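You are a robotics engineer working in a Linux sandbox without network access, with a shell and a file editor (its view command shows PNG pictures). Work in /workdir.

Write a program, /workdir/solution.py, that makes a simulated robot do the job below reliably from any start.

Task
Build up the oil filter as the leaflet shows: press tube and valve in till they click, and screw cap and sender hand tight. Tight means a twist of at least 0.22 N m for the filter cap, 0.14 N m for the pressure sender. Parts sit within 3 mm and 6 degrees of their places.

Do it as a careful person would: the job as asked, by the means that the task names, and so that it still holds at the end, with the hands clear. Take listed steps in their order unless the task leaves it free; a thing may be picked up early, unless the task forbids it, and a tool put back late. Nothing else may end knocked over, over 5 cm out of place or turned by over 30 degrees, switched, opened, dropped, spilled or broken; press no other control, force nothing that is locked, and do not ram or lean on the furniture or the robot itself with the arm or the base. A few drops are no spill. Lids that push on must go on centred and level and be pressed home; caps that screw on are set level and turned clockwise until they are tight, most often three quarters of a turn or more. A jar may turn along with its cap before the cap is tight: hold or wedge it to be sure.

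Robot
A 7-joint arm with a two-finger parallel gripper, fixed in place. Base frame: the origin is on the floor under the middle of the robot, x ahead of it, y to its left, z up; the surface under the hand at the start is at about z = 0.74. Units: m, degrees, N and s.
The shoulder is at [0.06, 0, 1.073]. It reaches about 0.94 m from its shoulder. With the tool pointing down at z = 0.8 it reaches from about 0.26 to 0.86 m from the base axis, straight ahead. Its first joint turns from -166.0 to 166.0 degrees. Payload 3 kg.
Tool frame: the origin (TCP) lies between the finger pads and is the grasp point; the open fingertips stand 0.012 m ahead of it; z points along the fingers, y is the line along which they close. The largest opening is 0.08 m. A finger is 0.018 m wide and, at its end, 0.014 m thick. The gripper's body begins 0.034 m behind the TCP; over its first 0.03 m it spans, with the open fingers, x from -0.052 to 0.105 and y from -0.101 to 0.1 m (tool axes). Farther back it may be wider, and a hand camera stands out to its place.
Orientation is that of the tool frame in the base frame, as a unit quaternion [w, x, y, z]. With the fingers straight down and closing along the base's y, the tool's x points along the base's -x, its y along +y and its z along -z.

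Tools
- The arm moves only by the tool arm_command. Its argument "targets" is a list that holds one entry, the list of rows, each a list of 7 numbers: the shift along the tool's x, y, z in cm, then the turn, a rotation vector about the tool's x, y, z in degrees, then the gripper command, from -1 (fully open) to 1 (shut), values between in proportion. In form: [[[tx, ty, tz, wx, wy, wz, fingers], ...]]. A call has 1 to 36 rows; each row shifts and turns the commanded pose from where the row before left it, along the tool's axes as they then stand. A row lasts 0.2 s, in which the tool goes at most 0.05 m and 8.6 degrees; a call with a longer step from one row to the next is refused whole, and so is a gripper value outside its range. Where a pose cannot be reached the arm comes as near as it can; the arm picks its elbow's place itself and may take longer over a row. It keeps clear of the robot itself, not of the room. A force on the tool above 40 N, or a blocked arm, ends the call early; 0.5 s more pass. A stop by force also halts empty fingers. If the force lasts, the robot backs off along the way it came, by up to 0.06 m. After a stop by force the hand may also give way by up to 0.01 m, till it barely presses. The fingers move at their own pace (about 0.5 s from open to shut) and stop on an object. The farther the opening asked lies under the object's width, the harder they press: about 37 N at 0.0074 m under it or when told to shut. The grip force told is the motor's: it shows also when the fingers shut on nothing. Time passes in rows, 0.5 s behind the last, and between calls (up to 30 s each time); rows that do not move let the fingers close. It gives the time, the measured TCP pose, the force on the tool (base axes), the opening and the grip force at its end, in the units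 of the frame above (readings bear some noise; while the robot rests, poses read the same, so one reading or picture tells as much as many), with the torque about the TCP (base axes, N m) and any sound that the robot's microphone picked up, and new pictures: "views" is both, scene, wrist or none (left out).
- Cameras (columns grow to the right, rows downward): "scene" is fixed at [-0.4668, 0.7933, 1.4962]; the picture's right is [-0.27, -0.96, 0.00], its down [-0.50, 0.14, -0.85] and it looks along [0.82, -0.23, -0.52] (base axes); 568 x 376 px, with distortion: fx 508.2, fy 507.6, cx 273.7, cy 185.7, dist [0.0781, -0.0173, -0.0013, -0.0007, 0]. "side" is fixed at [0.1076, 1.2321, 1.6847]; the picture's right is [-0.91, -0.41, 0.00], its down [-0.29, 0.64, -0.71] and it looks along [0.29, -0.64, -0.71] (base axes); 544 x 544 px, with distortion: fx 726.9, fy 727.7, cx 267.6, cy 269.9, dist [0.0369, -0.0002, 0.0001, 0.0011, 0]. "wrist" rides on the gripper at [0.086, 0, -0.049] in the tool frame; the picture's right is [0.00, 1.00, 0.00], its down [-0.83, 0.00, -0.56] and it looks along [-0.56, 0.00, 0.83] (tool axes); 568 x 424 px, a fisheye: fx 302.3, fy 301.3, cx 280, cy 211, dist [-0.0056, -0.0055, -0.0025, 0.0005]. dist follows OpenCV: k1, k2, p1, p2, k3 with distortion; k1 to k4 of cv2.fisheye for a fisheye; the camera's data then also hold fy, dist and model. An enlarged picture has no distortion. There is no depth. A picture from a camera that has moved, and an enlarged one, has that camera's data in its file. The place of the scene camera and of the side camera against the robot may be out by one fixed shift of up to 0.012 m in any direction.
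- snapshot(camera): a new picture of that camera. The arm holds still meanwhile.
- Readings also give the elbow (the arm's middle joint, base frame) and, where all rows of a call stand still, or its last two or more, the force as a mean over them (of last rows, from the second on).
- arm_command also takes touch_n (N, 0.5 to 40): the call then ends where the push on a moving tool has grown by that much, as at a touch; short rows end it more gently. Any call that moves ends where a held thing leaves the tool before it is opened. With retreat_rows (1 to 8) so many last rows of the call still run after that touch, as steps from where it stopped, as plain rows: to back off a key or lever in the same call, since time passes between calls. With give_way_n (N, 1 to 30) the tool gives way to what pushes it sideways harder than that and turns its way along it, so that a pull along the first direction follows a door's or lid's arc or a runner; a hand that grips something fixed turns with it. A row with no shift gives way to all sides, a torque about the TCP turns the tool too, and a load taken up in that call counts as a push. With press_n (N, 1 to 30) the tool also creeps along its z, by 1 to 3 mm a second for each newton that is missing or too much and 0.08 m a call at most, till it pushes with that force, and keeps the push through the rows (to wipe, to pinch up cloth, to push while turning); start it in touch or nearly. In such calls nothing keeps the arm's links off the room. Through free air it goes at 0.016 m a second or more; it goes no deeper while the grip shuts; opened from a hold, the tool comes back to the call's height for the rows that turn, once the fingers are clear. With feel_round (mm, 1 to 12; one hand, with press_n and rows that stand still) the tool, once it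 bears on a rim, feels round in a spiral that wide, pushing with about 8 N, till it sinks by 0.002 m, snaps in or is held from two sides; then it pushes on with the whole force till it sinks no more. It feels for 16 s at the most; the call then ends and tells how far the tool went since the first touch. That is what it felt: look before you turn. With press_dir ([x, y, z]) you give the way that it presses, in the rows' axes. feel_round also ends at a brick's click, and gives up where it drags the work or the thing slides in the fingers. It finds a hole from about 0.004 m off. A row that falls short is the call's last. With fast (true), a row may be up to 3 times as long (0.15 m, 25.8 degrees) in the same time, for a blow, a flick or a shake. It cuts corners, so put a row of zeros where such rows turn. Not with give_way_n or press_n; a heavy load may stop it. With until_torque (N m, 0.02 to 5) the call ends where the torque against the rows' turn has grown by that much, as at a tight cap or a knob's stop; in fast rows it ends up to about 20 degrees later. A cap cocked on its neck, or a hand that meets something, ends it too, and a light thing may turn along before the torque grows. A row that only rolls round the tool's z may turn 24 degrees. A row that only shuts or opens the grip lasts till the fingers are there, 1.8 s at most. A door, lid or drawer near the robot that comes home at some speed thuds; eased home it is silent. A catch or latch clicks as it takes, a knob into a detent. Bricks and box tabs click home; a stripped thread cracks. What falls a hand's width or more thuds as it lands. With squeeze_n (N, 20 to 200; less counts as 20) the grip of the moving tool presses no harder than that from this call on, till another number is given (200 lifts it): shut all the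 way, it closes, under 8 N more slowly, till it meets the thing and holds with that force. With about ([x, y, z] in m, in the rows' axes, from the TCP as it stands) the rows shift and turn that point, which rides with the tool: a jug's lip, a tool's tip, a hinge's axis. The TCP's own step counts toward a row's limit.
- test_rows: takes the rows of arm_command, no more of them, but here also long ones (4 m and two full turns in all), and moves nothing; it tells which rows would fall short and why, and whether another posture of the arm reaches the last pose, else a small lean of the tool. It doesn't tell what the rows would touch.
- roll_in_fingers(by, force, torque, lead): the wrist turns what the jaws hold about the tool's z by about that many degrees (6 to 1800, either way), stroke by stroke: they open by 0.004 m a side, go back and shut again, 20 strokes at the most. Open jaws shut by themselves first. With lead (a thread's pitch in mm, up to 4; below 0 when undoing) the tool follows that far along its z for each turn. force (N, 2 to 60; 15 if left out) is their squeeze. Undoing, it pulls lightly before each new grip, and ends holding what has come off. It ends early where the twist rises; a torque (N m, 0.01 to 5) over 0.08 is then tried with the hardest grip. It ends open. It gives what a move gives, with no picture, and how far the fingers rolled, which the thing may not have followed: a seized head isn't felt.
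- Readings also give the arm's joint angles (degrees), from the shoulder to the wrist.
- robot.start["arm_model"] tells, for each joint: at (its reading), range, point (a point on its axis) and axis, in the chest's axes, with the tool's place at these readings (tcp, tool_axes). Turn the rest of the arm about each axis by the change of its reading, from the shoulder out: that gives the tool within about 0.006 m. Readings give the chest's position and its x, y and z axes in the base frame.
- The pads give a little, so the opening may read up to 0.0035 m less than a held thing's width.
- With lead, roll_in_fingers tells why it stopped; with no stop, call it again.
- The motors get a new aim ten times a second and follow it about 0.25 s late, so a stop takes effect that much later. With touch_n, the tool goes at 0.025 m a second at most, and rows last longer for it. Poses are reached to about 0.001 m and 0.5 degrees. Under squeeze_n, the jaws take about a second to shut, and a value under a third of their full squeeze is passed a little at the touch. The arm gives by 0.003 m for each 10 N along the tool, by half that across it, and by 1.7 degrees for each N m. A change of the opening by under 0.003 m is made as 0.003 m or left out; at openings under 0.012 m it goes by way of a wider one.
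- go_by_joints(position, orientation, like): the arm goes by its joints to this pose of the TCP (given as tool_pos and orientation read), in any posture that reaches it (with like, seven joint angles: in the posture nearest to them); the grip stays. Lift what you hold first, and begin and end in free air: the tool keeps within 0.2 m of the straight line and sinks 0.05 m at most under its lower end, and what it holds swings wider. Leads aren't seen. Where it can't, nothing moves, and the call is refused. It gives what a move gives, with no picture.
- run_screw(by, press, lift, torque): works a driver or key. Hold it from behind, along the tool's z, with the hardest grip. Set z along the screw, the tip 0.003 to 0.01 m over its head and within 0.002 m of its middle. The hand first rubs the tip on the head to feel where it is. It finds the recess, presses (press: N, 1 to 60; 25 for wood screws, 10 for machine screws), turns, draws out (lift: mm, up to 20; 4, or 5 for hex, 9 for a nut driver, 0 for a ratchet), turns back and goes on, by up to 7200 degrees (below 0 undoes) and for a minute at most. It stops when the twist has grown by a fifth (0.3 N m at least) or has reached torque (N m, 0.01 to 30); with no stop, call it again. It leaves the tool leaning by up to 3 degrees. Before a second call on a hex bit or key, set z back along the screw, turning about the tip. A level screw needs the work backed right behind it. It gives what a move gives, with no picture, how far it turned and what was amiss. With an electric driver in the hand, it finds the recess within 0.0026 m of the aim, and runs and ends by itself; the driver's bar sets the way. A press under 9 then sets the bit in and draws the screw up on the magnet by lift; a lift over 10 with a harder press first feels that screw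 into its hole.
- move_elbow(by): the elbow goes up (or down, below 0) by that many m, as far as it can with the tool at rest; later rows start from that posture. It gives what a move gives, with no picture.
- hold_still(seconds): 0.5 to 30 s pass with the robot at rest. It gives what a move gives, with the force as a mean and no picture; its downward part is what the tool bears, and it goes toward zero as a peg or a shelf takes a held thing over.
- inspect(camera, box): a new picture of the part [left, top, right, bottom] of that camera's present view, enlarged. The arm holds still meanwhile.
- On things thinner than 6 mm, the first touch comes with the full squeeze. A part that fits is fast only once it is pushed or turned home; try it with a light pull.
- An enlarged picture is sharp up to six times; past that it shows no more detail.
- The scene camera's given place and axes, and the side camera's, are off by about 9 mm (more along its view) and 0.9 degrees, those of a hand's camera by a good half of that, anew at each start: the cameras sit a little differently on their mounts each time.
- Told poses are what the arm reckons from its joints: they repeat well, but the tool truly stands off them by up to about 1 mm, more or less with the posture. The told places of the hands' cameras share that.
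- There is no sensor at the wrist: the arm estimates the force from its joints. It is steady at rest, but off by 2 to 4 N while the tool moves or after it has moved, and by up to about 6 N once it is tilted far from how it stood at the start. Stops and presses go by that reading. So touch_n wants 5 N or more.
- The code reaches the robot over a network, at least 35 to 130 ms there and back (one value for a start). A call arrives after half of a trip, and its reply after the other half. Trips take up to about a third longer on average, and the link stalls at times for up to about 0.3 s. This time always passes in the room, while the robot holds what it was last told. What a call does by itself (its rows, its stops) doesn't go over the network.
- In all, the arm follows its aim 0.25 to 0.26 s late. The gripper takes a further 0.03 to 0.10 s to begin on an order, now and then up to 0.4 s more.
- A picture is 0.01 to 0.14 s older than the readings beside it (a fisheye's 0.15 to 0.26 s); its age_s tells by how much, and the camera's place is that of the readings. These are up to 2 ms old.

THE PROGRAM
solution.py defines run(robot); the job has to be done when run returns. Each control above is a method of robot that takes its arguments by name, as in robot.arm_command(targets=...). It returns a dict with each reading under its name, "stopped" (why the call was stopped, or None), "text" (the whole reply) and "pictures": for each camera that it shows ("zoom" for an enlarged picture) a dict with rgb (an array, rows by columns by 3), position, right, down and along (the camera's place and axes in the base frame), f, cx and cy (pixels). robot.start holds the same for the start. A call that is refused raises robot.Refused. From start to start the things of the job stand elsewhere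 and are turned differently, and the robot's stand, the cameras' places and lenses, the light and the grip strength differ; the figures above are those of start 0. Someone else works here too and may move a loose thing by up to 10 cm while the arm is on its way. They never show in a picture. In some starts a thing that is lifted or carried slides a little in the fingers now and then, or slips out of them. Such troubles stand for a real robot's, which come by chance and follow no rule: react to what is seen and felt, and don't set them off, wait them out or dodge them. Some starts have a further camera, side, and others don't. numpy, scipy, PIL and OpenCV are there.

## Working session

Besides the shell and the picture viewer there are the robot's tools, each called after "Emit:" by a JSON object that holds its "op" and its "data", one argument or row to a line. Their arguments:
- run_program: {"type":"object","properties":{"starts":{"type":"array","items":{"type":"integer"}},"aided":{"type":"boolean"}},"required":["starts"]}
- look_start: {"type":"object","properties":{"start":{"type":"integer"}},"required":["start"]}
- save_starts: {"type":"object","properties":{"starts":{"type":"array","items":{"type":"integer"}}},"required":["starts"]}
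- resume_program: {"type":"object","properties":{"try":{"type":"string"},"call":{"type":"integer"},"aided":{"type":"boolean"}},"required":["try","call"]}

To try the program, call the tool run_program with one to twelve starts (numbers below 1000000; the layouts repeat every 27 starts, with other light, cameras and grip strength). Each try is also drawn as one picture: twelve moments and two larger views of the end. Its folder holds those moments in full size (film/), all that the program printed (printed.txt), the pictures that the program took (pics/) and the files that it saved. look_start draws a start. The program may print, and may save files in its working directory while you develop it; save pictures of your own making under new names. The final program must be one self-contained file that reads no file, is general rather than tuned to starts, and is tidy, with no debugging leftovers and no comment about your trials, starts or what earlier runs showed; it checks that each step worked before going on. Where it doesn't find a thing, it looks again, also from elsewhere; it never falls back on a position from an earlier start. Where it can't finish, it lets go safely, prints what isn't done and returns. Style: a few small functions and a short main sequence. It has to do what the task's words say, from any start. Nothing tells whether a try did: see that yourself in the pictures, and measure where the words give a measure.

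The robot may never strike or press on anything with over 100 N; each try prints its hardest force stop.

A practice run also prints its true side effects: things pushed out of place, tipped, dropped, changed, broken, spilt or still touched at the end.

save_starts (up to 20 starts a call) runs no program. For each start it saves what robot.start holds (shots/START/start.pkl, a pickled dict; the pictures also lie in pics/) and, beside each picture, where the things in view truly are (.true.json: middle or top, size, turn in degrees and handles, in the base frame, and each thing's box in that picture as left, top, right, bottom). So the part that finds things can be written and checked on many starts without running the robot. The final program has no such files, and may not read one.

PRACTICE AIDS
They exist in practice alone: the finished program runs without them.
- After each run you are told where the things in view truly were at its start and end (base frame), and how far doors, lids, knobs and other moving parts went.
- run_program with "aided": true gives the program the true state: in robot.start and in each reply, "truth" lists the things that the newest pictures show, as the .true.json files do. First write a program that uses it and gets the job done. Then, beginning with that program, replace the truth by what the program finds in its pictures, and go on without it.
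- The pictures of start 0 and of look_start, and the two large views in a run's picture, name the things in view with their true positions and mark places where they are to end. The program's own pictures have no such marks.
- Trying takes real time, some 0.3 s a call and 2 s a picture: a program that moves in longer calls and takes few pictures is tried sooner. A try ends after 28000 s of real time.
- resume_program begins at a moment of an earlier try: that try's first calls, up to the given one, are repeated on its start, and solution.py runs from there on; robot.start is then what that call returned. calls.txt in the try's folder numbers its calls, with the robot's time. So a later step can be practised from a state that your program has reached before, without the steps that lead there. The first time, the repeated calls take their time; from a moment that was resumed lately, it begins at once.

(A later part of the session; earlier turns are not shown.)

```bash
cd /workdir; cat src/a_base.py src/c_models.py src/g_move.py
```

```text
"""Builds up the oil filter in the leaflet's order: tube, element, valve, ring, cap, sender.

The things are modelled as simple shapes, which are sought by colour in the pictures of the hand's camera and then
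fitted to their edges. Each part is taken, measured in the fingers, set in, made fast and looked at on its seat.
"""
from collections import namedtuple
from contextlib import suppress
from functools import cached_property, lru_cache
from itertools import product
from operator import itemgetter

import cv2
import numpy as np
from scipy import ndimage
from scipy.optimize import least_squares
from scipy.spatial import ConvexHull
from scipy.spatial.transform import Rotation

MM = 0.001
X, Y, Z = np.eye(3)
first = itemgetter(0)


class Trouble(Exception):
    """A step did not work out."""


class NoWay(Trouble):
    """The arm cannot get where it is wanted."""


class NotSeen(Trouble):
    def __init__(self, name):
        super().__init__(name + " was not found")


# ---------------------------------------------------------------- geometry

def unit(v):
    v = np.asarray(v, float)
    return v / np.linalg.norm(v, axis=-1, keepdims=True)


def turn(axis, degrees):
    return Rotation.from_rotvec(unit(axis) * np.radians(degrees)).as_matrix()


def heading(degrees):
    return np.array([np.cos(np.radians(degrees)), np.sin(np.radians(degrees)), 0.0])


def bearing(v):
    return float(np.degrees(np.arctan2(v[1], v[0])))


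def frame(z, x):
    """The axes whose third is z and whose first is as near to x as can be."""
    z = unit(z)
    x = unit(x - z * (z @ x))
    return np.column_stack([x, np.cross(z, x), z])


class Pose:
    """A place p and axes R; pose @ pose chains them, pose @ points maps points."""

    def __init__(self, p=(0, 0, 0), R=np.eye(3)):
        self.p, self.R = np.array(p, float), np.array(R, float)

    def __matmul__(self, other):
        if isinstance(other, Pose):
            return Pose(self.p + self.R @ other.p, self.R @ other.R)
        return np.asarray(other) @ self.R.T + self.p

    @property
    def inv(self):
        return Pose(-self.R.T @ self.p, self.R.T)

    @property
    def z(self):
        return self.R[:, 2]

    def shifted(self, by):
        return Pose(self.p + by, self.R)

    def nudged(self, step):
        """Shifted by step[:3] and turned about its own place by the rotation vector step[3:]."""
        return Pose(self.p + step[:3], Rotation.from_rotvec(step[3:]).as_matrix() @ self.R)

    def aimed(self, z):
        """Turned the shortest way till its third axis is z."""
        return Pose(self.p, Rotation.align_vectors([z], [self.z])[0].as_matrix() @ self.R)

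    def step_to(self, other):
        return np.r_[other.p - self.p, Rotation.from_matrix(other.R @ self.R.T).as_rotvec()]


def hand_axes(yaw, tilt=0.0):
    """Fingers down with the camera facing along yaw, then tipped forward by tilt."""
    return turn(Z, yaw) @ turn(Y, -tilt) @ np.diag([-1.0, 1.0, -1.0])


# ---------------------------------------------------------------- kinematics

class Kinematics:
    def __init__(self, start):
        model, chest = start["arm_model"], np.array(start["chest position"])
        self.zero = np.radians(model["at"])
        self.low, self.high = np.radians(model["range"]).T
        self.points, self.axes = np.array(model["point"]) + chest, unit(model["axis"])
        tool_axes = Rotation.from_matrix(np.array(model["tool_axes"]).T).as_matrix()
        self.tool = Pose(np.array(model["tcp"]) + chest, tool_axes)
        self.shoulder = self.points[1]

    def chain(self, q):
        """The tool's pose, and a point and the axis of each joint."""
        turns = Rotation.from_rotvec(self.axes * (q - self.zero)[:, None]).as_matrix()
        link, points, axes = Pose(), [], []
        for point, axis, R in zip(self.points, self.axes, turns):
            points.append(link @ point)
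            axes.append(link.R @ axis)
            link = link @ Pose(point - R @ point, R)
        return link @ self.tool, np.array(points), np.array(axes)

    def margin(self, q):
        """Degrees left to the nearest joint limit."""
        return float(np.degrees(np.minimum(q - self.low, self.high - q).min()))

    def solve(self, goal, q, ease=True):
        """Joint angles near q that reach the goal, or None; ease lets them drift off their limits."""
        weights = np.r_[1, 1, 1, 0.3, 0.3, 0.3]
        for i in range(60):
            tool, points, axes = self.chain(q)
            error = tool.step_to(goal) * weights
            if np.linalg.norm(error) < 2e-4 and (i > 14 or not ease):
                return q
            J = np.vstack([np.cross(axes, tool.p - points).T, axes.T]) * weights[:, None]
            inverse = J.T @ np.linalg.inv(J @ J.T + 1e-4 * np.eye(6))
            step = inverse @ error
            if ease and i < 14:
                push = np.maximum(0, self.low + 0.6 - q) - np.maximum(0, q - self.high + 0.6)
                push[[2, 4]] -= q[[2, 4]] * [0.25, 0.05]
                step += push - inverse @ (J @ push)
            q = np.clip(q + step * min(1, 0.4 / np.abs(step).max()), self.low, self.high)
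        return None

    def posture(self, goal):
        """An elbow-up posture for the goal, or None."""
        wrist = goal.p - 0.2 * goal.z - self.shoulder
        if np.linalg.norm(wrist) > 0.8:
            return None
        q = np.radians([bearing(wrist), 15, 0, 115, 0, 50, 0])
        tool = self.chain(q)[0]
        offset = tool.R.T @ goal.aimed(tool.z).R[:, 0]
        middle = (self.low[6] + self.high[6]) / 2
        q[6] = (np.arctan2(offset[1], offset[0]) - middle + np.pi) % (2 * np.pi) - np.pi + middle
        return self.solve(goal, np.clip(q, self.low, self.high))


# ---------------------------------------------------------------- the things of the job

OPEN = 0.08


class Hold(Pose):
    """The tool's pose on a part, with the part's width between the pads and the opening to come with."""

    def __init__(self, part, pose):
        super().__init__(pose.p, pose.R)
        across = pose.inv @ part.skin - 2 * MM * Z
        self.width = np.ptp(across[(np.abs(across) < [9 * MM, OPEN / 2, 10 * MM]).all(1), 1])
        self.opening = min(OPEN, 1.1 * self.width + 7 * MM)


class Part(Shape):
    """A loose part, with its origin at its lower end. Lengths are given in mm and kept in m.

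    rests: the ways it may lie, as the height of its middle and the tilt of its axis, on its side first;
    holds: the ways to hold it for putting it in, as the grip's height on it, the hand's tilt and the grip's x and y;
    seat: where it belongs, as x and z on the housing;
    mouth: how high its lower end is where it begins to go on or in, and sits: how high at the most once it has.
    """

    def __init__(self, name, pieces, rests, holds, seat, mouth, sits, squeeze=200):
        super().__init__(*pieces)
        self.name, self.squeeze = name, squeeze
        self.rests = [Pose(height * MM * Z, turn(Y, tilt)) @ Pose(-self.middle) for height, tilt in rests]
        self.holds = [Hold(self, Pose(np.array([x, y, z]) * MM, hand_axes(0, tilt))) for z, tilt, x, y in holds]
        self.seat, self.mouth, self.sits = np.array([seat[0], 0, seat[1]]) * MM, mouth * MM, sits * MM
        self.spins = range(0, 60, 10) if any(isinstance(piece, Prism) for piece in pieces) else [0]

    def leaning(self, tilt):
        """Its pose with its axis at this tilt, its middle over the origin and its lowest point at z = 0."""
        pose = Pose(R=turn(Y, tilt)) @ Pose(-self.middle)
        return pose.shifted(-(pose @ self.outline)[:, 2].min() * Z)

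    @cached_property
    def spare_holds(self):
        """Holds across it or from end to end that serve only to move it aside."""
        tilts = sorted(np.arange(-180, 1, 22.5), key=lambda tilt: abs(tilt + 90))
        grips = [Pose(self.middle * share, hand_axes(0, tilt) @ turn(Z, side))
                 for share, tilt, side in product((1.4, 1), tilts, (0, 180))]
        if 2 * self.middle[2] < OPEN - 0.012:
            grips += [Pose(self.middle, hand_axes(0, -90) @ turn(Z, side)) for side in (90, -90)]
        poses = [grip @ Pose(-back * MM * Z) for back in (5, 8.5) for grip in grips]
        return [Hold(self, pose) for pose in poses if PALM.distance(pose.inv @ self.skin).min() > 2 * MM]


HOUSING = Shape(block(-61.5, 115, -54.6, 54.6, 0, 6, rims="1", colour="navy"),
                Round(6, 40, 38, bore=25, rims="1", colour="grey"),
                Round(40, 52.3, 27.3, bore=25, rims="1", colour="grey"),
                Round(52.3, 54, 27.3, 26.2, bore=25, rims="b", colour="grey"),
                Round(6, 34, 25, bore=6.6, rims="b", colour="grey"),
                Round(6, 33.7, 15, bore=5.2, at=(80, 0), rims="1b", colour="grey"),
                block(36, 68, -9, 9, 6, 27, colour="grey"),
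                *[Round(6, 28, 3.5, at=42 * heading(rib)[:2], colour="grey") for rib in (-110, -50, 50, 110, 180)],
                *[Round(6, 12, 6, at=bolt, colour="grey") for bolt in product((-50, 104.5), (-43.5, 43.5))])
BOARD = Shape(block(-40, 118, -45, 45, 0, 16, rims="01s"),
              block(-30, 30, 16.2, 21.6, 16, 24, rims="1"), block(-30, 30, -21.6, -16.2, 16, 24, rims="1"),
              Round(15.9, 16.01, 5.3, at=(58, 0), rims="1"), Round(15.9, 16.01, 4.7, at=(98, -24), rims="1"))
TUBE = Part("centre tube",
            [Round(0, 10, 5.5, rims="0s", colour="cream"), Round(10, 72.5, 8.9, bore=4.5, rims="0sb", colour="cream"),
             Round(72.5, 74, 9, 7.7, bore=5.7, rims="1", colour="cream")],
            rests=[(9, 90), (42.5, 0)],
            holds=[(54, 0, 0, 0), (56, 20, 0, 0), (56, -20, 0, 0), (58, 35, 0, 0), (52, -75, 7.5, 0), (54, -55, 8, 0)],
            seat=(0, 26), mouth=34, sits=32)
ELEMENT = Part("filter element",
               [Round(0, 3, 22.8, bore=10, rims="0", colour="black"),
                Round(3, 59, 22.4, bore=10, rims="s", colour="amber"),
                Round(59, 62, 22.8, bore=10.5, rims="01s", colour="black")],
               rests=[(22.8, 90), (31, 0)],
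               holds=[(54, 0, 0, 0), (54, 20, 0, 0), (54, -20, 0, 0), (54, 35, 0, 0), (42, -70, 2, 0), (48, -50, 3, 0)],
               seat=(0, 36), mouth=100, sits=39, squeeze=20)
VALVE = Part("bypass valve",
             [Round(0, 1, 3.2, 4.1, rims="0", colour="amber"), Round(1, 9.1, 4.1, rims="0s", colour="amber"),
              Round(9.1, 11, 10.9, rims="01s", colour="amber"), Round(11, 18.9, 10.2, colour="cream"),
              Round(18.9, 21.1, 10.6, rims="0s", colour="amber"),
              Round(21.1, 21.5, 10.6, 10.2, rims="1", colour="amber")],
             rests=[(10.9, 90), (10.75, 0), (9.4, 50), (10.75, 180)],
             holds=[(22, 0, 0, 0), (24, 20, 0, 0), (24, -20, 0, 0), (24, 35, 0, 0), (23, -40, 3, 0), (21, -75, 6, 0),
                    (22.5, -55, 5, 0), (23, -55, 7, 0), (25, 0, 0, 0)],
             seat=(0, 91), mouth=100, sits=95.3)
RING = Part("sealing ring", [Hoop(30, 2, colour="green")],
            rests=[(2, 0), (26, 0)],
            holds=[(height, tilt, 0, y) for height, tilt in ((11, 0), (12, 20), (12.7, 0)) for y in (30, -30)],
            seat=(0, 40), mouth=102, sits=42, squeeze=20)
CAP = Part("filter cap",
           [Round(0, 8.5, 33.2, bore=28, rims="01s", colour="black"),
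            Round(8.5, 66, 32.3, bore=28, rims="s", colour="black"), Round(66, 72, 32.3, 30.5, colour="black"),
            Round(72, 77, 30.5, 25.8, rims="1", colour="black"), hexagon(77, 93, 27, rims="01s", colour="black")],
           rests=[(33, 90), (46.5, 0)],
           holds=[(66, 0, 0, 0), (50, -70, 6, 0), (44, -85, 5, 0), (58, -55, 6, 0), (62, -40, 5, 0)],
           seat=(0, 45), mouth=54, sits=56)
SENDER = Part("pressure sender",
              [Round(0, 9.2, 4.4, rims="s", colour="amber"), hexagon(9.2, 20.2, 24, rims="01s", colour="amber"),
               Round(20.2, 25.2, 10.3, rims="1s", colour="amber"), Round(25.2, 41.6, 9.45, rims="s", colour="blue"),
               Round(41.6, 43, 9.45, 8, rims="1", colour="blue"),
               Round(43, 49, 6.45, bore=4.3, rims="1sb", colour="blue")],
              rests=[(11, 96), (24.5, 0)],
              holds=[(37.5, -78, 7.5, 0), (39.5, -65, 8.5, 0), (36.5, -86, 7, 0), (41, -35, 0, 0)],
              seat=(80, 25), mouth=33.7, sits=32.8)
PARTS = [TUBE, ELEMENT, VALVE, RING, CAP, SENDER]

PALM = Shape(block(-19, 19, -101, 101, -45, -34), block(-24, 24, -101, 101, -60, -45),
             block(-32, 32, -101, 101, -105, -60), block(-52, -19, -15, 15, -82, -45),
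             block(74, 114, -14, 14, -82, -41), block(30, 55, -8, 8, -105, -75), block(55, 80, -8, 8, -92, -60),
             block(-27, 27, -88, 0, -140, -108), Round(-270, -105, 48))


@lru_cache(maxsize=None)
def fingers(opening):
    half = opening / 2 / MM
    return Shape(*[block(-9, 9, *sorted([side * (half + a), side * (half + b)]), z0, z1)
                   for side in (-1, 1) for a, b, z0, z1 in ((0, 14, -8, 12), (3, 20, -17, -8), (8, 28, -36, -17))])


# ---------------------------------------------------------------- moving among the things

HOVER = 0.07


def depth_in(hull, P):
    return -(P[..., :2] @ hull.equations[:, :2].T + hull.equations[:, 2]).max(-1)


class Bench:
    """What is known of the table: its height, the outline of its top, the places of the things, points on whatever
    else is on it, the bounds within which there is no wall, and how often a part has been moved aside."""

    def __init__(self, arm):
        self.height, self.places, self.clutter, self.moves = 0.74, {}, np.zeros((0, 3)), 0
        hand = arm.pose @ PALM.outline
        start = np.vstack([circle(np.zeros(3), 0.3)[0], *[hand + 0.03 * heading(45 * k) for k in range(8)]])
        self.top, self.bounds = ConvexHull(circle(arm.pose.p, 0.01)[0][:, :2]), ConvexHull(start[:, :2])

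    def cells(self, low, high, step, place=Pose()):
        return (place @ lattice([*low, 0], [*high, step], step)[:, :, 0]) * [1, 1, 0] + self.height * Z

    def widen(self, view):
        """Takes in the bare table that the view shows."""
        cells = self.cells((-1.2, -1.2), (1.2, 1.2), 0.01)
        bare = cells[ndimage.binary_erosion(view.shows(cells, "wood") > 0.6, iterations=3)][:, :2]
        self.top, self.bounds = (ConvexHull(np.vstack([hull.points[hull.vertices], bare]))
                                 for hull in (self.top, self.bounds))

    def in_reach(self, cells):
        """Those of the cells that are on the table and within the arm's reach."""
        return cells[(depth_in(self.top, cells) > -0.03) & (np.linalg.norm(cells[..., :2], axis=-1) < 0.95)]

    def room(self, P):
        """How far the points stay off the table and the bounds."""
        return min(P[:, 2].min() - self.height, depth_in(self.bounds, P).min())

    def ground(self, middle, reach, step):
        """Cells round a point, on the table or on the housing's plate."""
        cells = self.cells((-reach, -reach), (reach, reach), step, Pose(middle))
        cells = cells[np.linalg.norm((cells - middle)[..., :2], axis=2) < reach]
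        cells[self.under(HOUSING, cells), 2] += HOUSING.pieces[0].z1
        return cells

    def under(self, shape, cells):
        """Which of the table's cells the shape's base covers."""
        return shape.pieces[0].distance(self.places[shape].inv @ cells + 3 * MM * Z) < 0

    def seat(self, part):
        return Pose(self.places[HOUSING] @ part.seat)

    def others(self, *shapes):
        return [(shape, pose) for shape, pose in self.places.items() if shape not in shapes]

    def cloud(self, *without):
        return np.vstack([self.clutter, *[pose @ shape.skin for shape, pose in self.others(*without)]])

    def gap(self, shape, pose, cloud):
        """How far the shape stays off these and the cloud's points."""
        local = pose.inv @ cloud
        local = local[((local > shape.outline.min(0) - 0.03) & (local < shape.outline.max(0) + 0.03)).all(1)]
        return shape.distance(local).min(initial=self.room(pose @ shape.outline))

    def hand_room(self, tool, opening, cloud):
        """The room round the hand beyond the least that it needs."""
        return min(self.gap(PALM, tool, cloud) - 5 * MM, 4 * self.gap(fingers(opening), tool, cloud))

    def arm_room(self, joints, cloud):
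        balls = np.linspace(joints[3], joints[5], 8)
        return np.linalg.norm(cloud[::5, None] - balls, axis=2).min(initial=self.room(balls)) - 0.075


def comfort(arm, bench, tool, opening, cloud, lift=HOVER):
    """How well the hand can come straight down to this pose: below 0 not at all, 1 with room to spare."""
    room = 1.0
    for height in np.arange(0, lift + 0.02, 0.02):
        room = min(room, bench.hand_room(tool.shifted(height * Z), opening, cloud) / 0.012)
        if room < 0:
            return room
    above = arm.kin.posture(tool.shifted(lift * Z))
    q = None if above is None else arm.kin.solve(tool, above, ease=False)
    if q is None:
        return -1.0
    slack = (min(arm.kin.margin(q), arm.kin.margin(above)) - 4) / 12
    return min(room, slack, bench.arm_room(arm.kin.chain(q)[1], cloud) / 0.02)


def way_is_free(arm, bench, start, end, cloud):
    """Whether the arm and its load stay clear from posture to posture."""
    for q in np.linspace(start, end, int(np.abs(end - start).max() / 0.07) + 2):
        tool, joints, _ = arm.kin.chain(q)
        load = bench.gap(arm.load, tool @ arm.held, cloud) if arm.load else 1
        if min(bench.hand_room(tool, OPEN, cloud), bench.arm_room(joints, cloud), load) < 0.012:
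            return False
    return True


def raised(tool, height):
    """The pose that much higher, and drawn towards the robot where that is much."""
    return tool.shifted(height * Z - max(0, height - 0.05) * 0.6 * heading(bearing(tool.p)))


def travel(arm, bench, goal):
    """Takes the tool to the goal, going over the things by no more than is needed."""
    cloud = bench.cloud(arm.load)
    for up, down in sorted(product((0, 0.05, 0.1, 0.17, 0.25), repeat=2), key=sum):
        start, end = raised(arm.aim, up), raised(goal, down)
        here, there = arm.kin.solve(start, arm.q, ease=False), arm.kin.posture(end)
        if here is None or there is None or not way_is_free(arm, bench, here, there, cloud):
            continue
        if up:
            arm.line(raised(arm.aim, min(up, 0.05)))
            arm.line(start)
        arm.swing(end, there)
        if down and not arm.stopped:
            arm.line(raised(goal, min(down, 0.05)))
            arm.line(goal)
        if arm.stopped:
            raise Trouble("the arm was stopped on its way: " + arm.stopped)
        return
    raise NoWay("there is no free way for the arm")


def go_to_see(arm, bench, target, distance, side=0, pitch=56, subject=None):
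    """Points the camera at the target, from about so many degrees to the side and above, where nothing
    but the subject hides it."""
    cloud = bench.cloud()
    blockers = [(shape, pose.inv) for shape, pose in bench.others(subject)
                if shape.distance(pose.inv @ target[None]) > 0.012]
    for more_side, more_pitch in sorted(product(range(-120, 121, 30), (0, 12, -12, 24, -24)),
                                        key=lambda more: abs(more[0]) + 2 * abs(more[1])):
        tool = Pose(R=hand_axes(bearing(target) + side + more_side, 55.8 - pitch - more_pitch))
        eye = target - distance * (tool @ CAMERA).z
        tool = tool.shifted(eye - tool @ CAMERA.p)
        if any(shape.hides(into @ target[None], into @ eye)[0] for shape, into in blockers):
            continue
        if bench.hand_room(tool, OPEN, cloud) > 0.02 and comfort(arm, bench, tool, OPEN, cloud, 0) > 0.4:
            return travel(arm, bench, tool)
    raise NoWay("there is no place to look from")


def descend(arm, tool):
    """Comes down to this pose, slowly towards the end, or else to a light touch."""
    arm.line(tool.shifted(0.012 * Z), 0.01, touch_n=8)
    if not arm.stopped:
        arm.line(tool, 2.5 * MM, touch_n=7)
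    if arm.stopped:
        arm.ease_off()


def fingertips(tilt=0, x=0):
    """The pose of a hand whose shut fingers touch the origin, x mm off the middle of their ends."""
    return Pose(R=hand_axes(0, tilt)) @ Pose(np.array([-x, 0, -12.2]) * MM)


def touch_with_fingertips(arm, bench, tool):
    """Brings the shut fingers down till they bear on something, with the tool in about this pose."""
    arm.grip(0, 20)
    travel(arm, bench, tool.shifted(HOVER * Z))
    arm.line(tool.shifted(0.01 * Z), 0.01, touch_n=8)
    if not arm.stopped:
        arm.line(tool.shifted(-0.01 * Z), 2 * MM, touch_n=7)
```

```bash
cd /workdir; cat src/b_shapes.py src/d_view.py; cat devlib.py; cat final.py mk.sh
```

```text
# ---------------------------------------------------------------- shapes (given in mm, kept in m)

class Round:
    """A cone or cylinder about an upright axis. rims names the edges worth seeking:
    0 its foot, 1 its top, s its sides, b the mouth of its bore."""

    def __init__(self, z0, z1, r0, r1=None, bore=0.0, at=(0, 0), rims="", colour=None):
        self.z0, self.z1, self.r0, self.bore = z0 * MM, z1 * MM, r0 * MM, bore * MM
        self.r1 = self.r0 if r1 is None else r1 * MM
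        self.at, self.rims, self.colour = np.array([*at, 0]) * MM, rims, colour
        self.outline = np.vstack([circle(self.at + self.z0 * Z, self.r0)[0], circle(self.at + self.z1 * Z, self.r1)[0]])

    def distance(self, P):
        """About how far the points lie outside (below 0: inside)."""
        r, z = np.hypot(P[..., 0] - self.at[0], P[..., 1] - self.at[1]), P[..., 2]
        side = r - np.interp(z, [self.z0, self.z1], [self.r0, self.r1])
        if self.bore:
            side = np.maximum(side, self.bore - r)
        return outside(side, np.maximum(self.z0 - z, z - self.z1))

    def edges(self, eye):
        """Points on the edges as seen from the eye, and the edges' directions there."""
        circles = {"0": (self.r0, self.z0), "1": (self.r1, self.z1), "b": (self.bore, self.z1)}
        found = [circle(self.at + z * Z, r) for key, (r, z) in circles.items() if key in self.rims]
        to_eye = eye - self.at
        slope = (self.r1 - self.r0) / (self.z1 - self.z0)
        cosine = (self.r0 + slope * (to_eye[2] - self.z0)) / np.hypot(*to_eye[:2])
        if "s" in self.rims and abs(cosine) < 1:
            for sign in (-1, 1):
                out = heading(bearing(to_eye) + sign * np.degrees(np.arccos(cosine)))
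                found.append(line(self.at + self.z0 * Z + self.r0 * out, self.at + self.z1 * Z + self.r1 * out))
        return found


class Prism:
    """An upright prism on convex corners that run anticlockwise."""

    def __init__(self, z0, z1, corners, rims="", colour=None):
        self.z0, self.z1, self.rims, self.colour = z0 * MM, z1 * MM, rims, colour
        self.corners = np.c_[np.array(corners) * MM, np.zeros(len(corners))]
        self.normals = unit(np.cross(np.roll(self.corners, -1, 0) - self.corners, Z))
        self.offsets = (self.normals * self.corners).sum(1, keepdims=True)
        self.outline = np.vstack([self.corners + self.z0 * Z, self.corners + self.z1 * Z])

    def distance(self, P):
        side = (self.normals @ P.T - self.offsets).max(0)
        return outside(side, np.maximum(self.z0 - P[..., 2], P[..., 2] - self.z1))

    def edges(self, eye):
        found = []
        for a, b in zip(self.corners, np.roll(self.corners, -1, 0)):
            ends = {"0": (a + self.z0 * Z, b + self.z0 * Z), "1": (a + self.z1 * Z, b + self.z1 * Z),
                    "s": (a + self.z0 * Z, a + self.z1 * Z)}
            found += [line(*ends[key]) for key in self.rims]
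        return found


class Hoop:
    """A level ring of round cord that lies on z = 0."""

    def __init__(self, radius, cord, colour):
        self.radius, self.cord, self.colour = radius * MM, cord * MM, colour
        self.outline = Round(0, 2 * cord, radius + cord).outline

    def distance(self, P):
        return np.hypot(np.hypot(P[..., 0], P[..., 1]) - self.radius, P[..., 2] - self.cord) - self.cord

    def edges(self, eye):
        P, T = circle(self.cord * Z, self.radius)
        return [(P + side * self.cord * unit(np.cross(T, eye - P)), T) for side in (-1, 1)]


def outside(side, end):
    return np.hypot(np.maximum(side, 0), np.maximum(end, 0)) + np.minimum(np.maximum(side, end), 0)


def block(x0, x1, y0, y1, z0, z1, **look):
    return Prism(z0, z1, [(x0, y0), (x1, y0), (x1, y1), (x0, y1)], **look)


def hexagon(z0, z1, across_flats, **look):
    return Prism(z0, z1, [heading(30 + 60 * k)[:2] * across_flats / np.sqrt(3) for k in range(6)], **look)


def circle(centre, radius):
    a = np.linspace(0, 2 * np.pi, int(np.clip(radius / MM * 4, 24, 90)), endpoint=False)
    cos, sin = np.cos(a), np.sin(a)
    return centre + radius * np.array([cos, sin, 0 * a]).T, np.array([-sin, cos, 0 * a]).T


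def line(a, b):
    count = int(np.clip(np.linalg.norm(b - a) / (1.5 * MM), 1, 40))
    share = (np.arange(count)[:, None] + 0.5) / count
    return a + share * (b - a), np.tile(unit(b - a), (count, 1))


def lattice(low, high, step):
    return np.stack(np.meshgrid(*[np.arange(a, b, step) for a, b in zip(low, high)], indexing="ij"), -1)


class Shape:
    """A thing made of such pieces."""

    def __init__(self, *pieces):
        self.pieces = pieces
        self.outline = np.vstack([piece.outline for piece in pieces])
        self.middle = (self.outline.min(0) + self.outline.max(0)) / 2
        self.radius = np.linalg.norm(self.outline - self.middle, axis=1).max()

    def distance(self, P):
        return np.min([piece.distance(P) for piece in self.pieces], axis=0)

    def trace(self, P, rays, steps=16):
        """Follows the rays from the points: where each comes nearest to the shape, and how near."""
        nearest, gap = P, np.full(len(P), np.inf)
        for _ in range(steps):
            d = self.distance(P)
            nearest, gap = np.where(((d < gap) & (gap > 0))[:, None], P, nearest), np.minimum(d, gap)
            P = P + rays * (np.maximum(d, 0) + 0.5 * MM)[:, None]
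        return nearest, gap

    def hides(self, P, eye):
        rays = unit(eye - P)
        hidden = np.linalg.norm(np.cross(self.middle - P, rays), axis=1) < self.radius
        if hidden.any():
            hidden[hidden] = self.trace(P[hidden] + 0.8 * MM * rays[hidden], rays[hidden])[1] < -0.05 * MM
        return hidden

    @cached_property
    def skin(self):
        """Points all over the surface."""
        step = max(3 * MM, self.radius / 25)
        P = lattice(self.outline.min(0) - step / 2, self.outline.max(0) + step, step).reshape(-1, 3)
        P = P[np.abs(self.distance(P)) < 0.6 * step]
        for _ in range(2):
            slope = np.column_stack([self.distance(P + e) - self.distance(P - e) for e in np.eye(3) * 1e-4])
            P = P - unit(slope + 1e-12) * self.distance(P)[:, None]
        return np.vstack([P, self.outline])


# ---------------------------------------------------------------- pictures

CAMERA = Pose([0.086, 0, -0.049], frame(np.array([-0.5617, 0, 0.8273]), Y))

# Colours against that of the table, as logarithms: brightness, red over green, green over blue; then their spreads.
COLOURS = {"wood": (-0.1, 0.0, 0.0, 0.3, 0.05, 0.06), "white": (0.5, -0.2, -0.28, 0.2, 0.05, 0.07),
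           "grey": (-0.25, -0.23, -0.3, 0.35, 0.06, 0.08), "black": (-0.9, -0.22, -0.3, 0.3, 0.08, 0.1),
           "navy": (-0.45, -0.42, -0.52, 0.25, 0.07, 0.08), "blue": (-0.2, -0.65, -0.8, 0.35, 0.15, 0.15),
           "green": (-0.2, -0.55, 0.0, 0.25, 0.2, 0.1), "cream": (0.15, -0.17, -0.15, 0.3, 0.05, 0.07),
           "amber": (-0.5, 0.02, 0.3, 0.45, 0.08, 0.18)}


def tones(rgb):
    r, g, b = np.moveaxis(np.log(np.float32(rgb) + 10), -1, 0)
    return np.stack([(r + g + b) / 3, r - g, g - b], -1)


def lens_pixels(lens, P):
    """Where points, given in the camera's frame, show in its picture."""
    if lens.get("model") == "fisheye":
        r = np.hypot(P[..., :1], P[..., 1:2]) + 1e-9
        angle = np.arctan2(r, P[..., 2:])
        flat = P[..., :2] * (angle * np.polyval([*lens["dist"][::-1], 1], np.minimum(angle ** 2, 2)) / r)
    else:
        flat = P[..., :2] / np.maximum(P[..., 2:], 1e-3)
    return flat * [lens["f"], lens.get("fy", lens["f"])] + [lens["cx"], lens["cy"]]


class View:
    """A picture of the hand's camera, with the hand's pose and opening, the camera's mount and the table's tones."""

    def __init__(self, picture, tool_pos, opening, mount, table):
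        self.lens, self.rgb, self.opening, self.table = picture, picture["rgb"], opening, table
        axes = np.column_stack([picture[key] for key in ("right", "down", "along")])
        self.tool = Pose(tool_pos, Rotation.from_matrix(axes).as_matrix() @ CAMERA.R.T)
        self.camera = self.tool @ mount

    def pixels(self, P):
        return lens_pixels(self.lens, self.camera.inv @ P)

    def cover(self, things, margin):
        """The mask of the pixels that these shapes take up in these poses."""
        mask = np.zeros(self.rgb.shape[:2], np.uint8)
        for shape, pose in things:
            for piece in shape.pieces:
                corners = pose @ piece.outline
                spots = self.pixels(np.vstack([corners, (corners[:, None] + corners[:8]).reshape(-1, 3) / 2]))
                cv2.fillConvexPoly(mask, cv2.convexHull(np.int32(spots.clip(-1e4, 1e4))), 1)
        return cv2.dilate(mask, np.ones((2 * margin + 1,) * 2)) > 0

    @cached_property
    def colours(self):
        """How likely each pixel is of each of the COLOURS; all 0 where the hand is in the way, and on the border."""
        means, spreads = np.float32(list(COLOURS.values())).reshape(-1, 2, 3).transpose(1, 0, 2)
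        own = tones(cv2.GaussianBlur(self.rgb, (0, 0), 0.7)) - self.table
        likely = (1 + (((own[:, :, None] - means) / spreads) ** 2).sum(-1) / 8) ** -5.5 / spreads.prod(1)
        likely /= likely.sum(-1, keepdims=True)
        likely[self.cover([(fingers(self.opening), self.tool)], 6)] = 0
        likely[(self.rgb.max(-1) < 6)] = 0
        likely[[0, -1]] = likely[:, [0, -1]] = 0
        return likely

    def spots(self, P):
        """The rows and columns of the points' pixels."""
        u, v = np.moveaxis(self.pixels(P) + 0.5, -1, 0).astype(int)
        return v.clip(0, self.rgb.shape[0] - 1), u.clip(0, self.rgb.shape[1] - 1)

    def shows(self, P, colour):
        """How likely the points show in this colour."""
        return self.colours[(*self.spots(P), list(COLOURS).index(colour))]

    @cached_property
    def soft(self):
        return cv2.GaussianBlur(np.log(np.float32(self.rgb) + 25), (0, 0), 0.9)

    @cached_property
    def ridges(self):
        """How clearly an edge runs through each pixel, for eight directions along it."""
        dx, dy = (cv2.Sobel(self.soft, -1, *order, scale=1 / 8) for order in ((1, 0), (0, 1)))
        cos, sin, _ = np.float32([heading(22.5 * k) for k in range(8)]).T
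        tensor = np.dstack([(dx * dx).sum(2), (dx * dy).sum(2), (dy * dy).sum(2)])
        across = tensor @ [sin ** 2, -2 * sin * cos, cos ** 2]
        steepest = across.max(-1) + 1e-9
        crest = (steepest / cv2.dilate(steepest, np.ones((3, 3)))) ** 3 * steepest / (steepest + 0.03 ** 2)
        return crest[..., None] * np.square(np.square(across / steepest[..., None]))

    def contrast(self, spots, normals, reach):
        """How sharply the colour changes at each pixel along the normals, from -reach to reach."""
        along = np.arange(-reach - 1, reach + 2)[None, :, None] * normals[:, None]
        total = 0
        for side in (-1.5, 0, 1.5):
            grid = np.float32(spots[:, None] + along + side * normals[:, None, ::-1] * [1, -1])
            total += cv2.remap(self.soft, grid[..., 0], grid[..., 1], cv2.INTER_LINEAR, borderMode=cv2.BORDER_REPLICATE)
        return np.linalg.norm(total[:, 2:] - total[:, :-2], axis=2) / 6


# ---------------------------------------------------------------- fitting a shape to edges

def visible_edges(shape, pose, view, others):
    """Points on the shape's edges that the view shows, and their directions, in the shape's frame."""
    eye = view.camera.p
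    found = [edge for piece in shape.pieces for edge in piece.edges(pose.inv @ eye)]
    P, T = (np.vstack(column) for column in zip(*found))
    spots = view.pixels(pose @ P)
    keep = ((spots > 4) & (spots < np.array(view.rgb.shape[1::-1]) - 5)).all(1)
    for blocker, place in ((shape, pose), (fingers(view.opening), view.tool), *others):
        keep[keep] = ~blocker.hides(place.inv @ (pose @ P[keep]), place.inv @ eye)
    return P[keep], T[keep]


class Track:
    """The contrast across a shape's edges in one view, and how the edges move when the shape goes its ways."""

    def __init__(self, shape, pose, ways, view, spread, others):
        P, T = visible_edges(shape, pose, view, others)
        self.size = len(P)
        if not self.size:
            return
        spots = view.pixels(pose @ P)
        normals = unit(view.pixels(pose @ (P + 1e-4 * T)) - spots)[:, ::-1] * [1, -1]
        self.slopes = 1e3 * np.column_stack([((view.pixels(pose.nudged(way / 1e3) @ P) - spots) * normals).sum(1)
                                             for way in ways])
        self.sigma = max(1.0, spread * view.lens["f"] / np.linalg.norm(view.camera.p - pose @ shape.middle))
        reach = int(3 * self.sigma + 3)
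        self.offsets = np.arange(-reach, reach + 1)
        contrast = view.contrast(spots, normals, reach)
        peaks = ndimage.maximum_filter1d(contrast, 5, axis=1)
        self.strength = (contrast / (peaks + 1e-6)) ** 6 * peaks ** 2 / (peaks ** 2 + 0.04 ** 2)

    def pull(self, step):
        """Where each edge point is drawn to (pixels), and how firmly."""
        near = self.strength * np.exp(-0.5 * ((self.offsets - (self.slopes @ step)[:, None]) / self.sigma) ** 2)
        total = near.sum(1) + 1e-9
        return near @ self.offsets / total, total / (total + 0.5) / self.sigma ** 2

    def found(self, step):
        near = np.abs(self.offsets - (self.slopes @ step)[:, None]) < 1.6 * self.sigma
        return (self.strength * near).max(1) > 0.3


def align(shape, guess, ways, views, spread, others=(), rounds=6):
    """Moves a shape's edges onto those of the pictures; returns its pose and the share of the edges that were found.

    ways are the nudges by which the guess may be off, and spread (m) is how far off the edges may be at first.
    Others may hide the shape.
    """
    x, score = np.zeros(len(ways)), 0.0
    for blur in np.geomspace(spread, 0.25 * MM, rounds):
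        tracks = [Track(shape, guess.nudged(x @ ways), ways, view, blur, others) for view in views]
        tracks = [track for track in tracks if track.size]
        if not tracks:
            return guess, 0.0
        step = np.zeros(len(ways))
        for _ in range(6):
            A, b = np.eye(len(ways)) * 0.5, -0.5 * x
            for track in tracks:
                aim, weight = track.pull(step)
                A = A + track.slopes.T @ (track.slopes * weight[:, None])
                b = b + track.slopes.T @ (aim * weight)
            step = np.linalg.solve(A, b)
        x = x + step
        score = np.concatenate([track.found(step) for track in tracks]).mean()
    return guess.nudged(x @ ways), score


def edge_scores(shape, guess, nudges, views, others, slack):
    """How well the shape's edges show, give or take the slack (m), with each of the nudges."""
    scores, turns = 0, Rotation.from_rotvec(nudges[:, 3:]).as_matrix() @ guess.R
    for view in views:
        P, T = (rows[::len(rows) // 150 + 1] for rows in visible_edges(shape, guess, view, others))
        du, dv = (view.pixels(guess @ (P + 1e-4 * T)) - view.pixels(guess @ P)).T
        directions = np.rint(np.degrees(np.arctan2(dv, du)) / 22.5).astype(int) % 8
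        window = (2 * round(slack * view.lens["f"] / np.linalg.norm(view.camera.p - guess @ shape.middle)) + 1,) * 2
        ridges = cv2.blur(cv2.dilate(view.ridges, np.ones(window)), window)
        rows, columns = view.spots(P @ turns.transpose(0, 2, 1) + (guess.p + nudges[:, :3])[:, None])
        scores = scores + ridges[rows, columns, directions].sum(1) / max(len(P), 1) / len(views)
    return scores


def fit(part, guess, pivot, reach, views, others, give=(0.4,) * 6):
    """The part's pose in the views, and the share of its edges that were found. It is sought up to reach off the
    guess, in mm along the pivot's axes and in degrees about them, and then refined with that much give."""
    shifts, turns = pivot.R.T * MM, pivot.R.T * np.radians(1)
    ways = np.block([[shifts, 0 * shifts], [np.cross(turns, guess.p - pivot.p), turns]])
    lever = np.linalg.norm(guess @ part.outline - pivot.p, axis=1).max()
    units = np.repeat([1, np.degrees(MM / lever)], 3)
    strides = (2, 1) if np.prod(reach / units + 1) < 4000 else (4, 2, 1)
    counts, spans = np.zeros((1, 6)), np.ceil(reach / units) // strides[0]
    for stride in strides:
        around = stride * lattice(-spans, spans + 1, 1).reshape(-1, 6)
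        counts = np.unique((counts[:, None] + around).reshape(-1, 6), axis=0)
        scores = edge_scores(part, guess, counts * units @ ways, views, others, 0.5 * stride * MM)
        counts, spans = counts[np.argsort(0.008 * np.linalg.norm(counts, axis=1) - scores)[:12]], np.sign(reach)
    pose = guess.nudged(counts[0] * units @ ways)
    ways = np.vstack([ways * np.array(give)[:, None], np.r_[0, 0, 0, 0.1 * pose.z]])
    return max((align(part, pose @ Pose(R=turn(Z, spin)), ways, views, 0.6 * MM, others, 3) for spin in part.spins),
               key=itemgetter(1))


# ---------------------------------------------------------------- seeking a shape by its colours

def template(shape, pose, eye, count):
    """About so many points that the eye sees on the shape and just beside it: the points, the colours of the
    pieces there, and whether they are on it."""
    sight = Pose(eye, frame(pose @ shape.middle - eye, X))
    outline = sight.inv @ (pose @ shape.outline)
    flat, margin = outline[:, :2] / outline[:, 2:], 3 * MM + shape.radius / 8
    low, high = flat.min(0) - margin / outline[:, 2].min(), flat.max(0) + margin / outline[:, 2].min()
    flat = lattice(low, high, np.sqrt((high - low).prod() / 500)).reshape(-1, 2)
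    P = (pose.inv @ sight) @ (np.c_[flat, np.ones(len(flat))] * outline[:, 2].min())
    P, gap = shape.trace(P, unit(P - pose.inv @ eye))
    chosen = np.flatnonzero((gap < 0) | (gap > 2 * MM) & (gap < 2 * MM + margin))
    chosen = chosen[np.argsort(np.arange(len(chosen)) * 0.618034 % 1)[:count]]
    colours = np.array([list(COLOURS).index(piece.colour) for piece in shape.pieces])
    nearest = np.argmin([piece.distance(P[chosen]) for piece in shape.pieces], axis=0)
    return pose @ P[chosen], colours[nearest], gap[chosen] < 0


def likeness(shape, pose, shifts, views, count):
    """How well the views' colours suit the shape in this pose with each of the shifts: 1 at the best."""
    suits, seen = np.zeros((2, len(shifts))), np.zeros((2, len(shifts)))
    for view in views:
        P, colours, on = template(shape, pose, view.camera.p, count)
        rows, columns = view.spots(shifts[:, None] + P)
        sides = np.float32([on, ~on]) / np.maximum([[on.sum()], [(~on).sum()]], 1)
        suits += sides @ view.colours[rows, columns, colours].T
        seen += sides @ (view.colours[rows, columns, 0] > 0).T
    on, beside = suits / np.maximum(seen, 0.5 * min(len(views), 3))
    return on - beside


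def scan(shape, rest, yaws, cells, views, best=3):
    """The likeliest poses of a shape that rests like this on one of the cells, with their likeness."""
    def search(cells, yaws, count):
        middle = cells.mean(0)
        poses = [Pose(middle, turn(Z, yaw)) @ rest for yaw in yaws]
        scores = np.array([likeness(shape, pose, cells - middle, views, count) for pose in poses])
        return scores.max(0), np.asarray(yaws)[scores.argmax(0)]

    own = sorted({list(COLOURS).index(piece.colour) for piece in shape.pieces})
    probes = rest @ shape.skin[::len(shape.skin) // 12] * 0.8
    hints = sum(view.colours[..., own].sum(-1)[view.spots(cells[:, None] + probes)].mean(1) for view in views)
    cells = cells[np.argsort(-hints)[:3000]]
    rough, found = search(cells, yaws[::2], 60)[0], []
    around = lattice([-4, -4, 0], [5, 5, 1], 1).reshape(-1, 3)
    while len(found) < best and rough.max() > -1:
        peak = cells[rough.argmax()]
        rough[np.linalg.norm(cells - peak, axis=1) < shape.radius] = -1
        near = peak + around * shape.radius / 8
        scores, turns = search(near, yaws, 120)
        near, yaw = near[scores.argmax()] + around * shape.radius / 40, turns[scores.argmax()]
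        scores, turns = search(near, yaw + np.arange(-8, 9, 4) * (len(yaws) > 1), 250)
        found.append((scores.max(), Pose(near[scores.argmax()], turn(Z, turns[scores.argmax()])) @ rest))
    return sorted(found, key=first, reverse=True)
def table_of(rgb):
    t=tones(rgb).reshape(-1,3); return np.median(t[t[:,1]+t[:,2]>0.35],axis=0)
def draw(view,items,scale=2,im=None,col=(0,0,255),others=()):
    if im is None: im=cv2.resize(view.rgb[...,::-1],None,fx=scale,fy=scale,interpolation=cv2.INTER_CUBIC)
    for shape,pose in items:
        P,T=visible_edges(shape,pose,view,others)
        for u in view.pixels(pose@P):
            cv2.circle(im,tuple(int(round(c*8)) for c in (u+0.5)*scale-0.5),6,col,-1,cv2.LINE_AA,3)
    return im
def flip(im): return im[::-1,::-1].copy()
def startview(s):
    d=pickle.load(open(f'shots/{s}/start.pkl','rb')); p=d['pictures']['wrist']
    return View(p,d['tool_pos'],0.08,CAMERA,table_of(p['rgb']))
PAL=dict(wood=(90,130,170),white=(255,255,255),grey=(130,130,130),black=(20,20,20),navy=(130,50,0),blue=(255,150,0),green=(0,255,0),cream=(255,150,255),amber=(0,230,255),brown=(0,0,200),spring=(200,255,200))
def classes(v): return np.uint8(v.colours@np.array([PAL[k] for k in COLOURS]))
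def truths(s):
    th={}
    for f in glob.glob(f'shots/{s%27}/pics/*.true.json'):
        for t in json.load(open(f))['things']: th[t['name']]=t
    return th
def backproject(view,uv,z):
    from scipy.optimize import least_squares
    c=view.camera; g=c.p+c.z*(z-c.p[2])/c.z[2]
    r=least_squares(lambda x:view.pixels(np.r_[x,z])-uv,g[:2]); return np.r_[r.x,z]
H0=Pose([0.44139,0.49112,0.73955],turn(Z,-44.44))
M0=CAMERA.nudged(np.array([-4.38,-3.92,1.86,-3.41,4.92,-7.43])*MM)
def debug(*a): print(*[round(float(x),3) if isinstance(x,(float,np.floating)) else x for x in a])
def load(path):
    D=pickle.load(open(path+'/log.pkl','rb'))
    D['views']=[(d['tag'],View(d['cam'],d['p'],d['w'],Pose(*d['mount']),d['table'])) for d in D['views']]
    return D
class FakeRobot:
    def __init__(s,k): s.start=pickle.load(open(f'shots/{k%27}/start.pkl','rb')); s.start.setdefault('stopped',None); s.start.setdefault('text','')
def survey_of(s):
    run=glob.glob(f'runs/03[34]_start{s}')[-1]; D=load(run)
    if os.path.exists(run+'/cal.pkl'): H,M=[Pose(*a) for a in pickle.load(open(run+'/cal.pkl','rb'))]
    else: H=Pose(*D['housing']); v=D['views'][-1][1]; M=v.tool.inv@v.camera
    V=[v for t,v in D['views'] if t=='overview']
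    for v in V: v.camera=v.tool@M
    return H,M,V

def oldlog(path):
    L=pickle.load(open(path+'/log.pkl','rb')); T=startview(0).table
    return [(d['tag'],View(d['cam'],d['p'],round(d['w'],3),M0,T)) for d in L]
FREE=np.diag([.005,.005,.003,.05,.05,.05])

BYNAME={p.name:p for p in PARTS}; BYNAME.update(housing=HOUSING,board=BOARD)
class Log:
    def __init__(s,run):
        s.path=glob.glob(f'runs/{run}')[0] if not os.path.exists(run) else run
        s.L=pickle.load(open(s.path+'/log.pkl','rb'))['views']
    def view(s,i,mount=None):
        d=s.L[i]; cam=dict(d['cam']); cam['rgb']=cv2.imdecode(cam['rgb'],1)
        return View(cam,d['p'],d['w'],mount or Pose(*d['mount']),d['table'])
    def places(s,i): return {BYNAME[k]:Pose(*p) for k,p in s.L[i]['places'].items()}
    def held(s,i): return Pose(*s.L[i]['held'])
    def load(s,i): return BYNAME.get(s.L[i]['load'])
    def bench(s,i):
        b=Bench.__new__(Bench); b.moves=0; b.places=s.places(i); b.height=b.places[HOUSING].p[2]; b.clutter=s.L[i].get('clutter',np.zeros((0,3)))
        b.bounds=ConvexHull(s.L[i].get('bounds',np.array([[-2,-2],[2,-2],[2,2],[-2,2.]]))); b.top=ConvexHull(s.L[i].get('top',circle(b.places[HOUSING].p,0.01)[0][:,:2])); return b
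    def show(s,i,scale=1):
        v=s.view(i); items=[(k,p) for k,p in s.places(i).items() if k is not s.load(i)]
        if s.load(i): items.append((s.load(i),v.tool@s.held(i)))
        im=None
        for k,p in items: im=draw(v,[(k,p)],scale,im,others=[o for o in items if o[0] is not k])
        return flip(im if im is not None else draw(v,[],scale))
def err(*a): return ''
def why(arm,b,tool,op,cloud):
    q=arm.kin.posture(tool)
    return f"palm {min(b.gap(PALM,tool.shifted(h*Z),cloud) for h in (0,.02,.04,.06))*1e3:.0f} fing {min(b.gap(fingers(op),tool.shifted(h*Z),cloud) for h in (0,.02,.04,.06))*1e3:.1f} "+('noIK' if q is None else f"m {arm.kin.margin(q):.0f} arm {b.arm_room(arm.kin.chain(q)[1],cloud)*1e3:.0f}")

def angle_between(a, b):
    return float(np.degrees(np.arccos(np.clip(unit(a) @ unit(b), -1, 1))))

class Pics:
    """Views of a tidy run, from its saved pictures."""
    def __init__(s,run,housing):
        s.d=f'runs/{run}/pics/'; s.mount=CAMERA
        s.names=sorted(f[:-4] for f in os.listdir(s.d) if f.endswith('.png') and ('wrist' in f or 'zoom' in f))
        seen=tones(cv2.imread(s.d+'000_wrist.png')[...,::-1]).reshape(-1,3); w=seen[:,1]+seen[:,2]
        s.table=np.median(seen[w>np.percentile(w,97)-0.25],axis=0)
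        guess,sight=housing,[]
        shifts = lattice([-0.03, -0.03, 0], [0.031, 0.031, MM], 3 * MM).reshape(-1, 3)
        for n in [n for n in s.names if 'zoom' in n][:5]:
            v=s.view(n); nearer = guess.shifted(shifts[likeness(HOUSING, guess, shifts, [v], 300).argmax()])
            pose,score=align(HOUSING,nearer,ANY_WAY,[v],4*MM,rounds=8)
            if score>0.7: sight.append((v.tool,v.camera.inv@pose)); guess,s.mount=hand_eye(sight,guess,0.1)
        s.housing,s.mount=hand_eye(sight,Pose([*guess.p[:2],0.74],guess.R),0.1*MM)
    def view(s,n,opening=0.08):
        if not isinstance(n,str): n=[m for m in s.names if int(m.split('_')[0])==n][0]
        c=json.load(open(s.d+n+'.json')); c['rgb']=cv2.imread(s.d+n+'.png')[...,::-1].copy()
        R=Rotation.from_matrix(np.column_stack([c[k] for k in ('right','down','along')])).as_matrix()@CAMERA.R.T
        return View(c,np.array(c['position'])-R@CAMERA.p,opening,s.mount,s.table)
    def bench(s,start):
        b=Bench(Arm(FakeRobot(start))); b.places[HOUSING]=s.housing; b.height=0.74; return b
# builds the tidy solution.py from src
import glob,re,ast,sys
s=''.join(open(f).read() for f in sorted(glob.glob('src/[a-z]_*.py')))
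s=re.sub(r'\n *if tight:\n *debug\(.*','',s)
s=re.sub(r'\n *debug\(.*','',s).replace('def main(robot)','def run(robot)')
open('solution.py','w').write(s)
t=ast.parse(s)
loads={n.id for n in ast.walk(t) if isinstance(n,ast.Name) and isinstance(n.ctx,ast.Load)}
attrs={n.attr for n in ast.walk(t) if isinstance(n,ast.Attribute) and isinstance(n.ctx,ast.Load)}
for n in ast.walk(t):
    if isinstance(n,(ast.FunctionDef,ast.ClassDef)) and n.name not in loads|attrs and not n.name.startswith('__'): print('unused def',n.name)
    if isinstance(n,ast.alias) and (n.asname or n.name) not in loads: print('unused import',n.name)
    if isinstance(n,ast.Attribute) and isinstance(n.ctx,ast.Store) and n.attr not in attrs: print('unused attr',n.attr)
    if isinstance(n,ast.FunctionDef):
        l={m.id for m in ast.walk(n) if isinstance(m,ast.Name) and isinstance(m.ctx,ast.Load)}
        st={m.id for m in ast.walk(n) if isinstance(m,ast.Name) and isinstance(m.ctx,ast.Store)}|{a.arg for a in n.args.args}
        for v in st-l-{'_','self'}: print('unused var',n.name,v)
for n in t.body:
    if isinstance(n,ast.Assign):
        for m in ast.walk(n):
            if isinstance(m,ast.Name) and isinstance(m.ctx,ast.Store) and m.id not in loads: print('unused global',m.id)
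import builtins
defined={n.id for n in ast.walk(t) if isinstance(n,ast.Name) and isinstance(n.ctx,ast.Store)}|{n.name for n in ast.walk(t) if isinstance(n,(ast.FunctionDef,ast.ClassDef,ast.ExceptHandler))}|{n.arg for n in ast.walk(t) if isinstance(n,ast.arg)}|{n.asname or n.name for n in ast.walk(t) if isinstance(n,ast.alias)}
print('undefined',loads-defined-set(dir(builtins)))
for i,l in enumerate(s.split('\n')):
    if len(l)>120: print(i+1,len(l),l.strip()[:70])
print(len(s.split('\n')),'lines')
cat src/[a-z]_*.py dbg.py > solution.py
```

```bash
cd /workdir; cp solution_049.py solution.py; cat dbg.py; ls runs | tail -40 | tr '\n' ' '; grep -l "pop" runs/*/printed.txt runs/*/calls.txt 2>/dev/null | head -20; ls runs/050_start438; head -5 runs/050_start438/calls.txt
```

```text
# ---- development logging
import pickle, time, sys
np.set_printoptions(precision=2, suppress=True, linewidth=170)
LOG = []
T0 = time.time()
_look = Arm.look
def _logged(self, at=None, radius=None):
    v = _look(self, at, radius)
    cam = dict(v.lens); cam['rgb'] = cv2.imencode('.png', v.rgb)[1]
    f = sys._getframe(1)
    LOG.append(dict(tag=f.f_code.co_name, by=f.f_back.f_code.co_name, cam=cam, p=v.tool.p, w=v.opening, table=v.table,
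                    mount=(self.mount.p, self.mount.R), truth=dict(TRUTH), held=self.load and (self.held.p, self.held.R), load=self.load and self.load.name,
                    clutter=BENCH[0].clutter, bounds=BENCH[0].bounds.points[BENCH[0].bounds.vertices], top=BENCH[0].top.points[BENCH[0].top.vertices], q=self.q,
                    places={NAME(k): (p.p, p.R) for k, p in BENCH[0].places.items()}))
    debug('  [pic %d %s]' % (len(LOG) - 1, LOG[-1]['tag']), end='')
    return v
Arm.look = _logged
BENCH = []
_init = Bench.__init__
def _binit(self, arm):
    _init(self, arm); BENCH.append(self)
Bench.__init__ = _binit
def NAME(k): return 'housing' if k is HOUSING else 'board' if k is BOARD else k.name
_note = Arm.note
def _noted(self, reply):
    _note(self, reply)
    if reply.get('heard') or 'heard' in reply['text']: debug('  HEARD', reply.get('heard'), 't', reply['t'])
    if reply['stopped'] and 'as much as was asked' not in reply['stopped']: debug('  STOP', reply['stopped'][:110], 't', reply['t'], self.force)
Arm.note = _noted
def debug(*a, end='\n'):
    print(*[round(float(x),3) if isinstance(x,(float,np.floating)) else x for x in a],file=DBG,flush=True,end=end)
DBG=open('debug.txt','w')
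TRUTH = {}
def err(part, pose):
    t = TRUTH.get(part.name)
    return '' if t is None else 'ERR %s tilt %.1f/%s' % (((pose @ part.middle - t['centre']) * 1000).round(1), angle_between(pose.z, Z), t.get('tilt'))
class Spy:
    def __init__(self, robot): self.r = robot; self.start = robot.start; self.Refused = robot.Refused
    def __getattr__(self, name):
        def call(**k):
            reply = getattr(self.r, name)(**k)
            if name in ('inspect', 'snapshot'):
                TRUTH.clear(); TRUTH.update({t['name']: t for t in reply.get('truth') or []})
            return reply
        return call
def run(robot):
    try:
        main(Spy(robot))
    finally:
        pickle.dump(dict(views=LOG), open('log.pkl', 'wb')); debug('time',time.time()-T0)

def angle_between(a, b):
    return float(np.degrees(np.arccos(np.clip(unit(a) @ unit(b), -1, 1))))
047_start119 047_start120 047_start121 047_start122 048_start114 048_start115 048_start116 048_start123 048_start124 048_start125 048_start126 048_start127 048_start128 048_start129 048_start130 048_start131 049_start125 049_start132 049_start133 049_start134 049_start276 049_start287 049_start295 049_start302 049_start310 049_start318 049_start331 049_start341 050_start276 050_start403 050_start411 050_start415 050_start420 050_start424 050_start425 050_start430 050_start438 050_start446 050_start453 050_start459 runs/007_start0/printed.txt
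runs/008_start0/printed.txt
runs/010_start0/printed.txt
calls.txt
debug.txt
film
film.png
log.pkl
pics
printed.txt
solution.py
1 0.1 s snapshot
2 9.8 s arm_command
3 18.0 s arm_command
4 20.7 s arm_command
5 20.8 s snapshot
```

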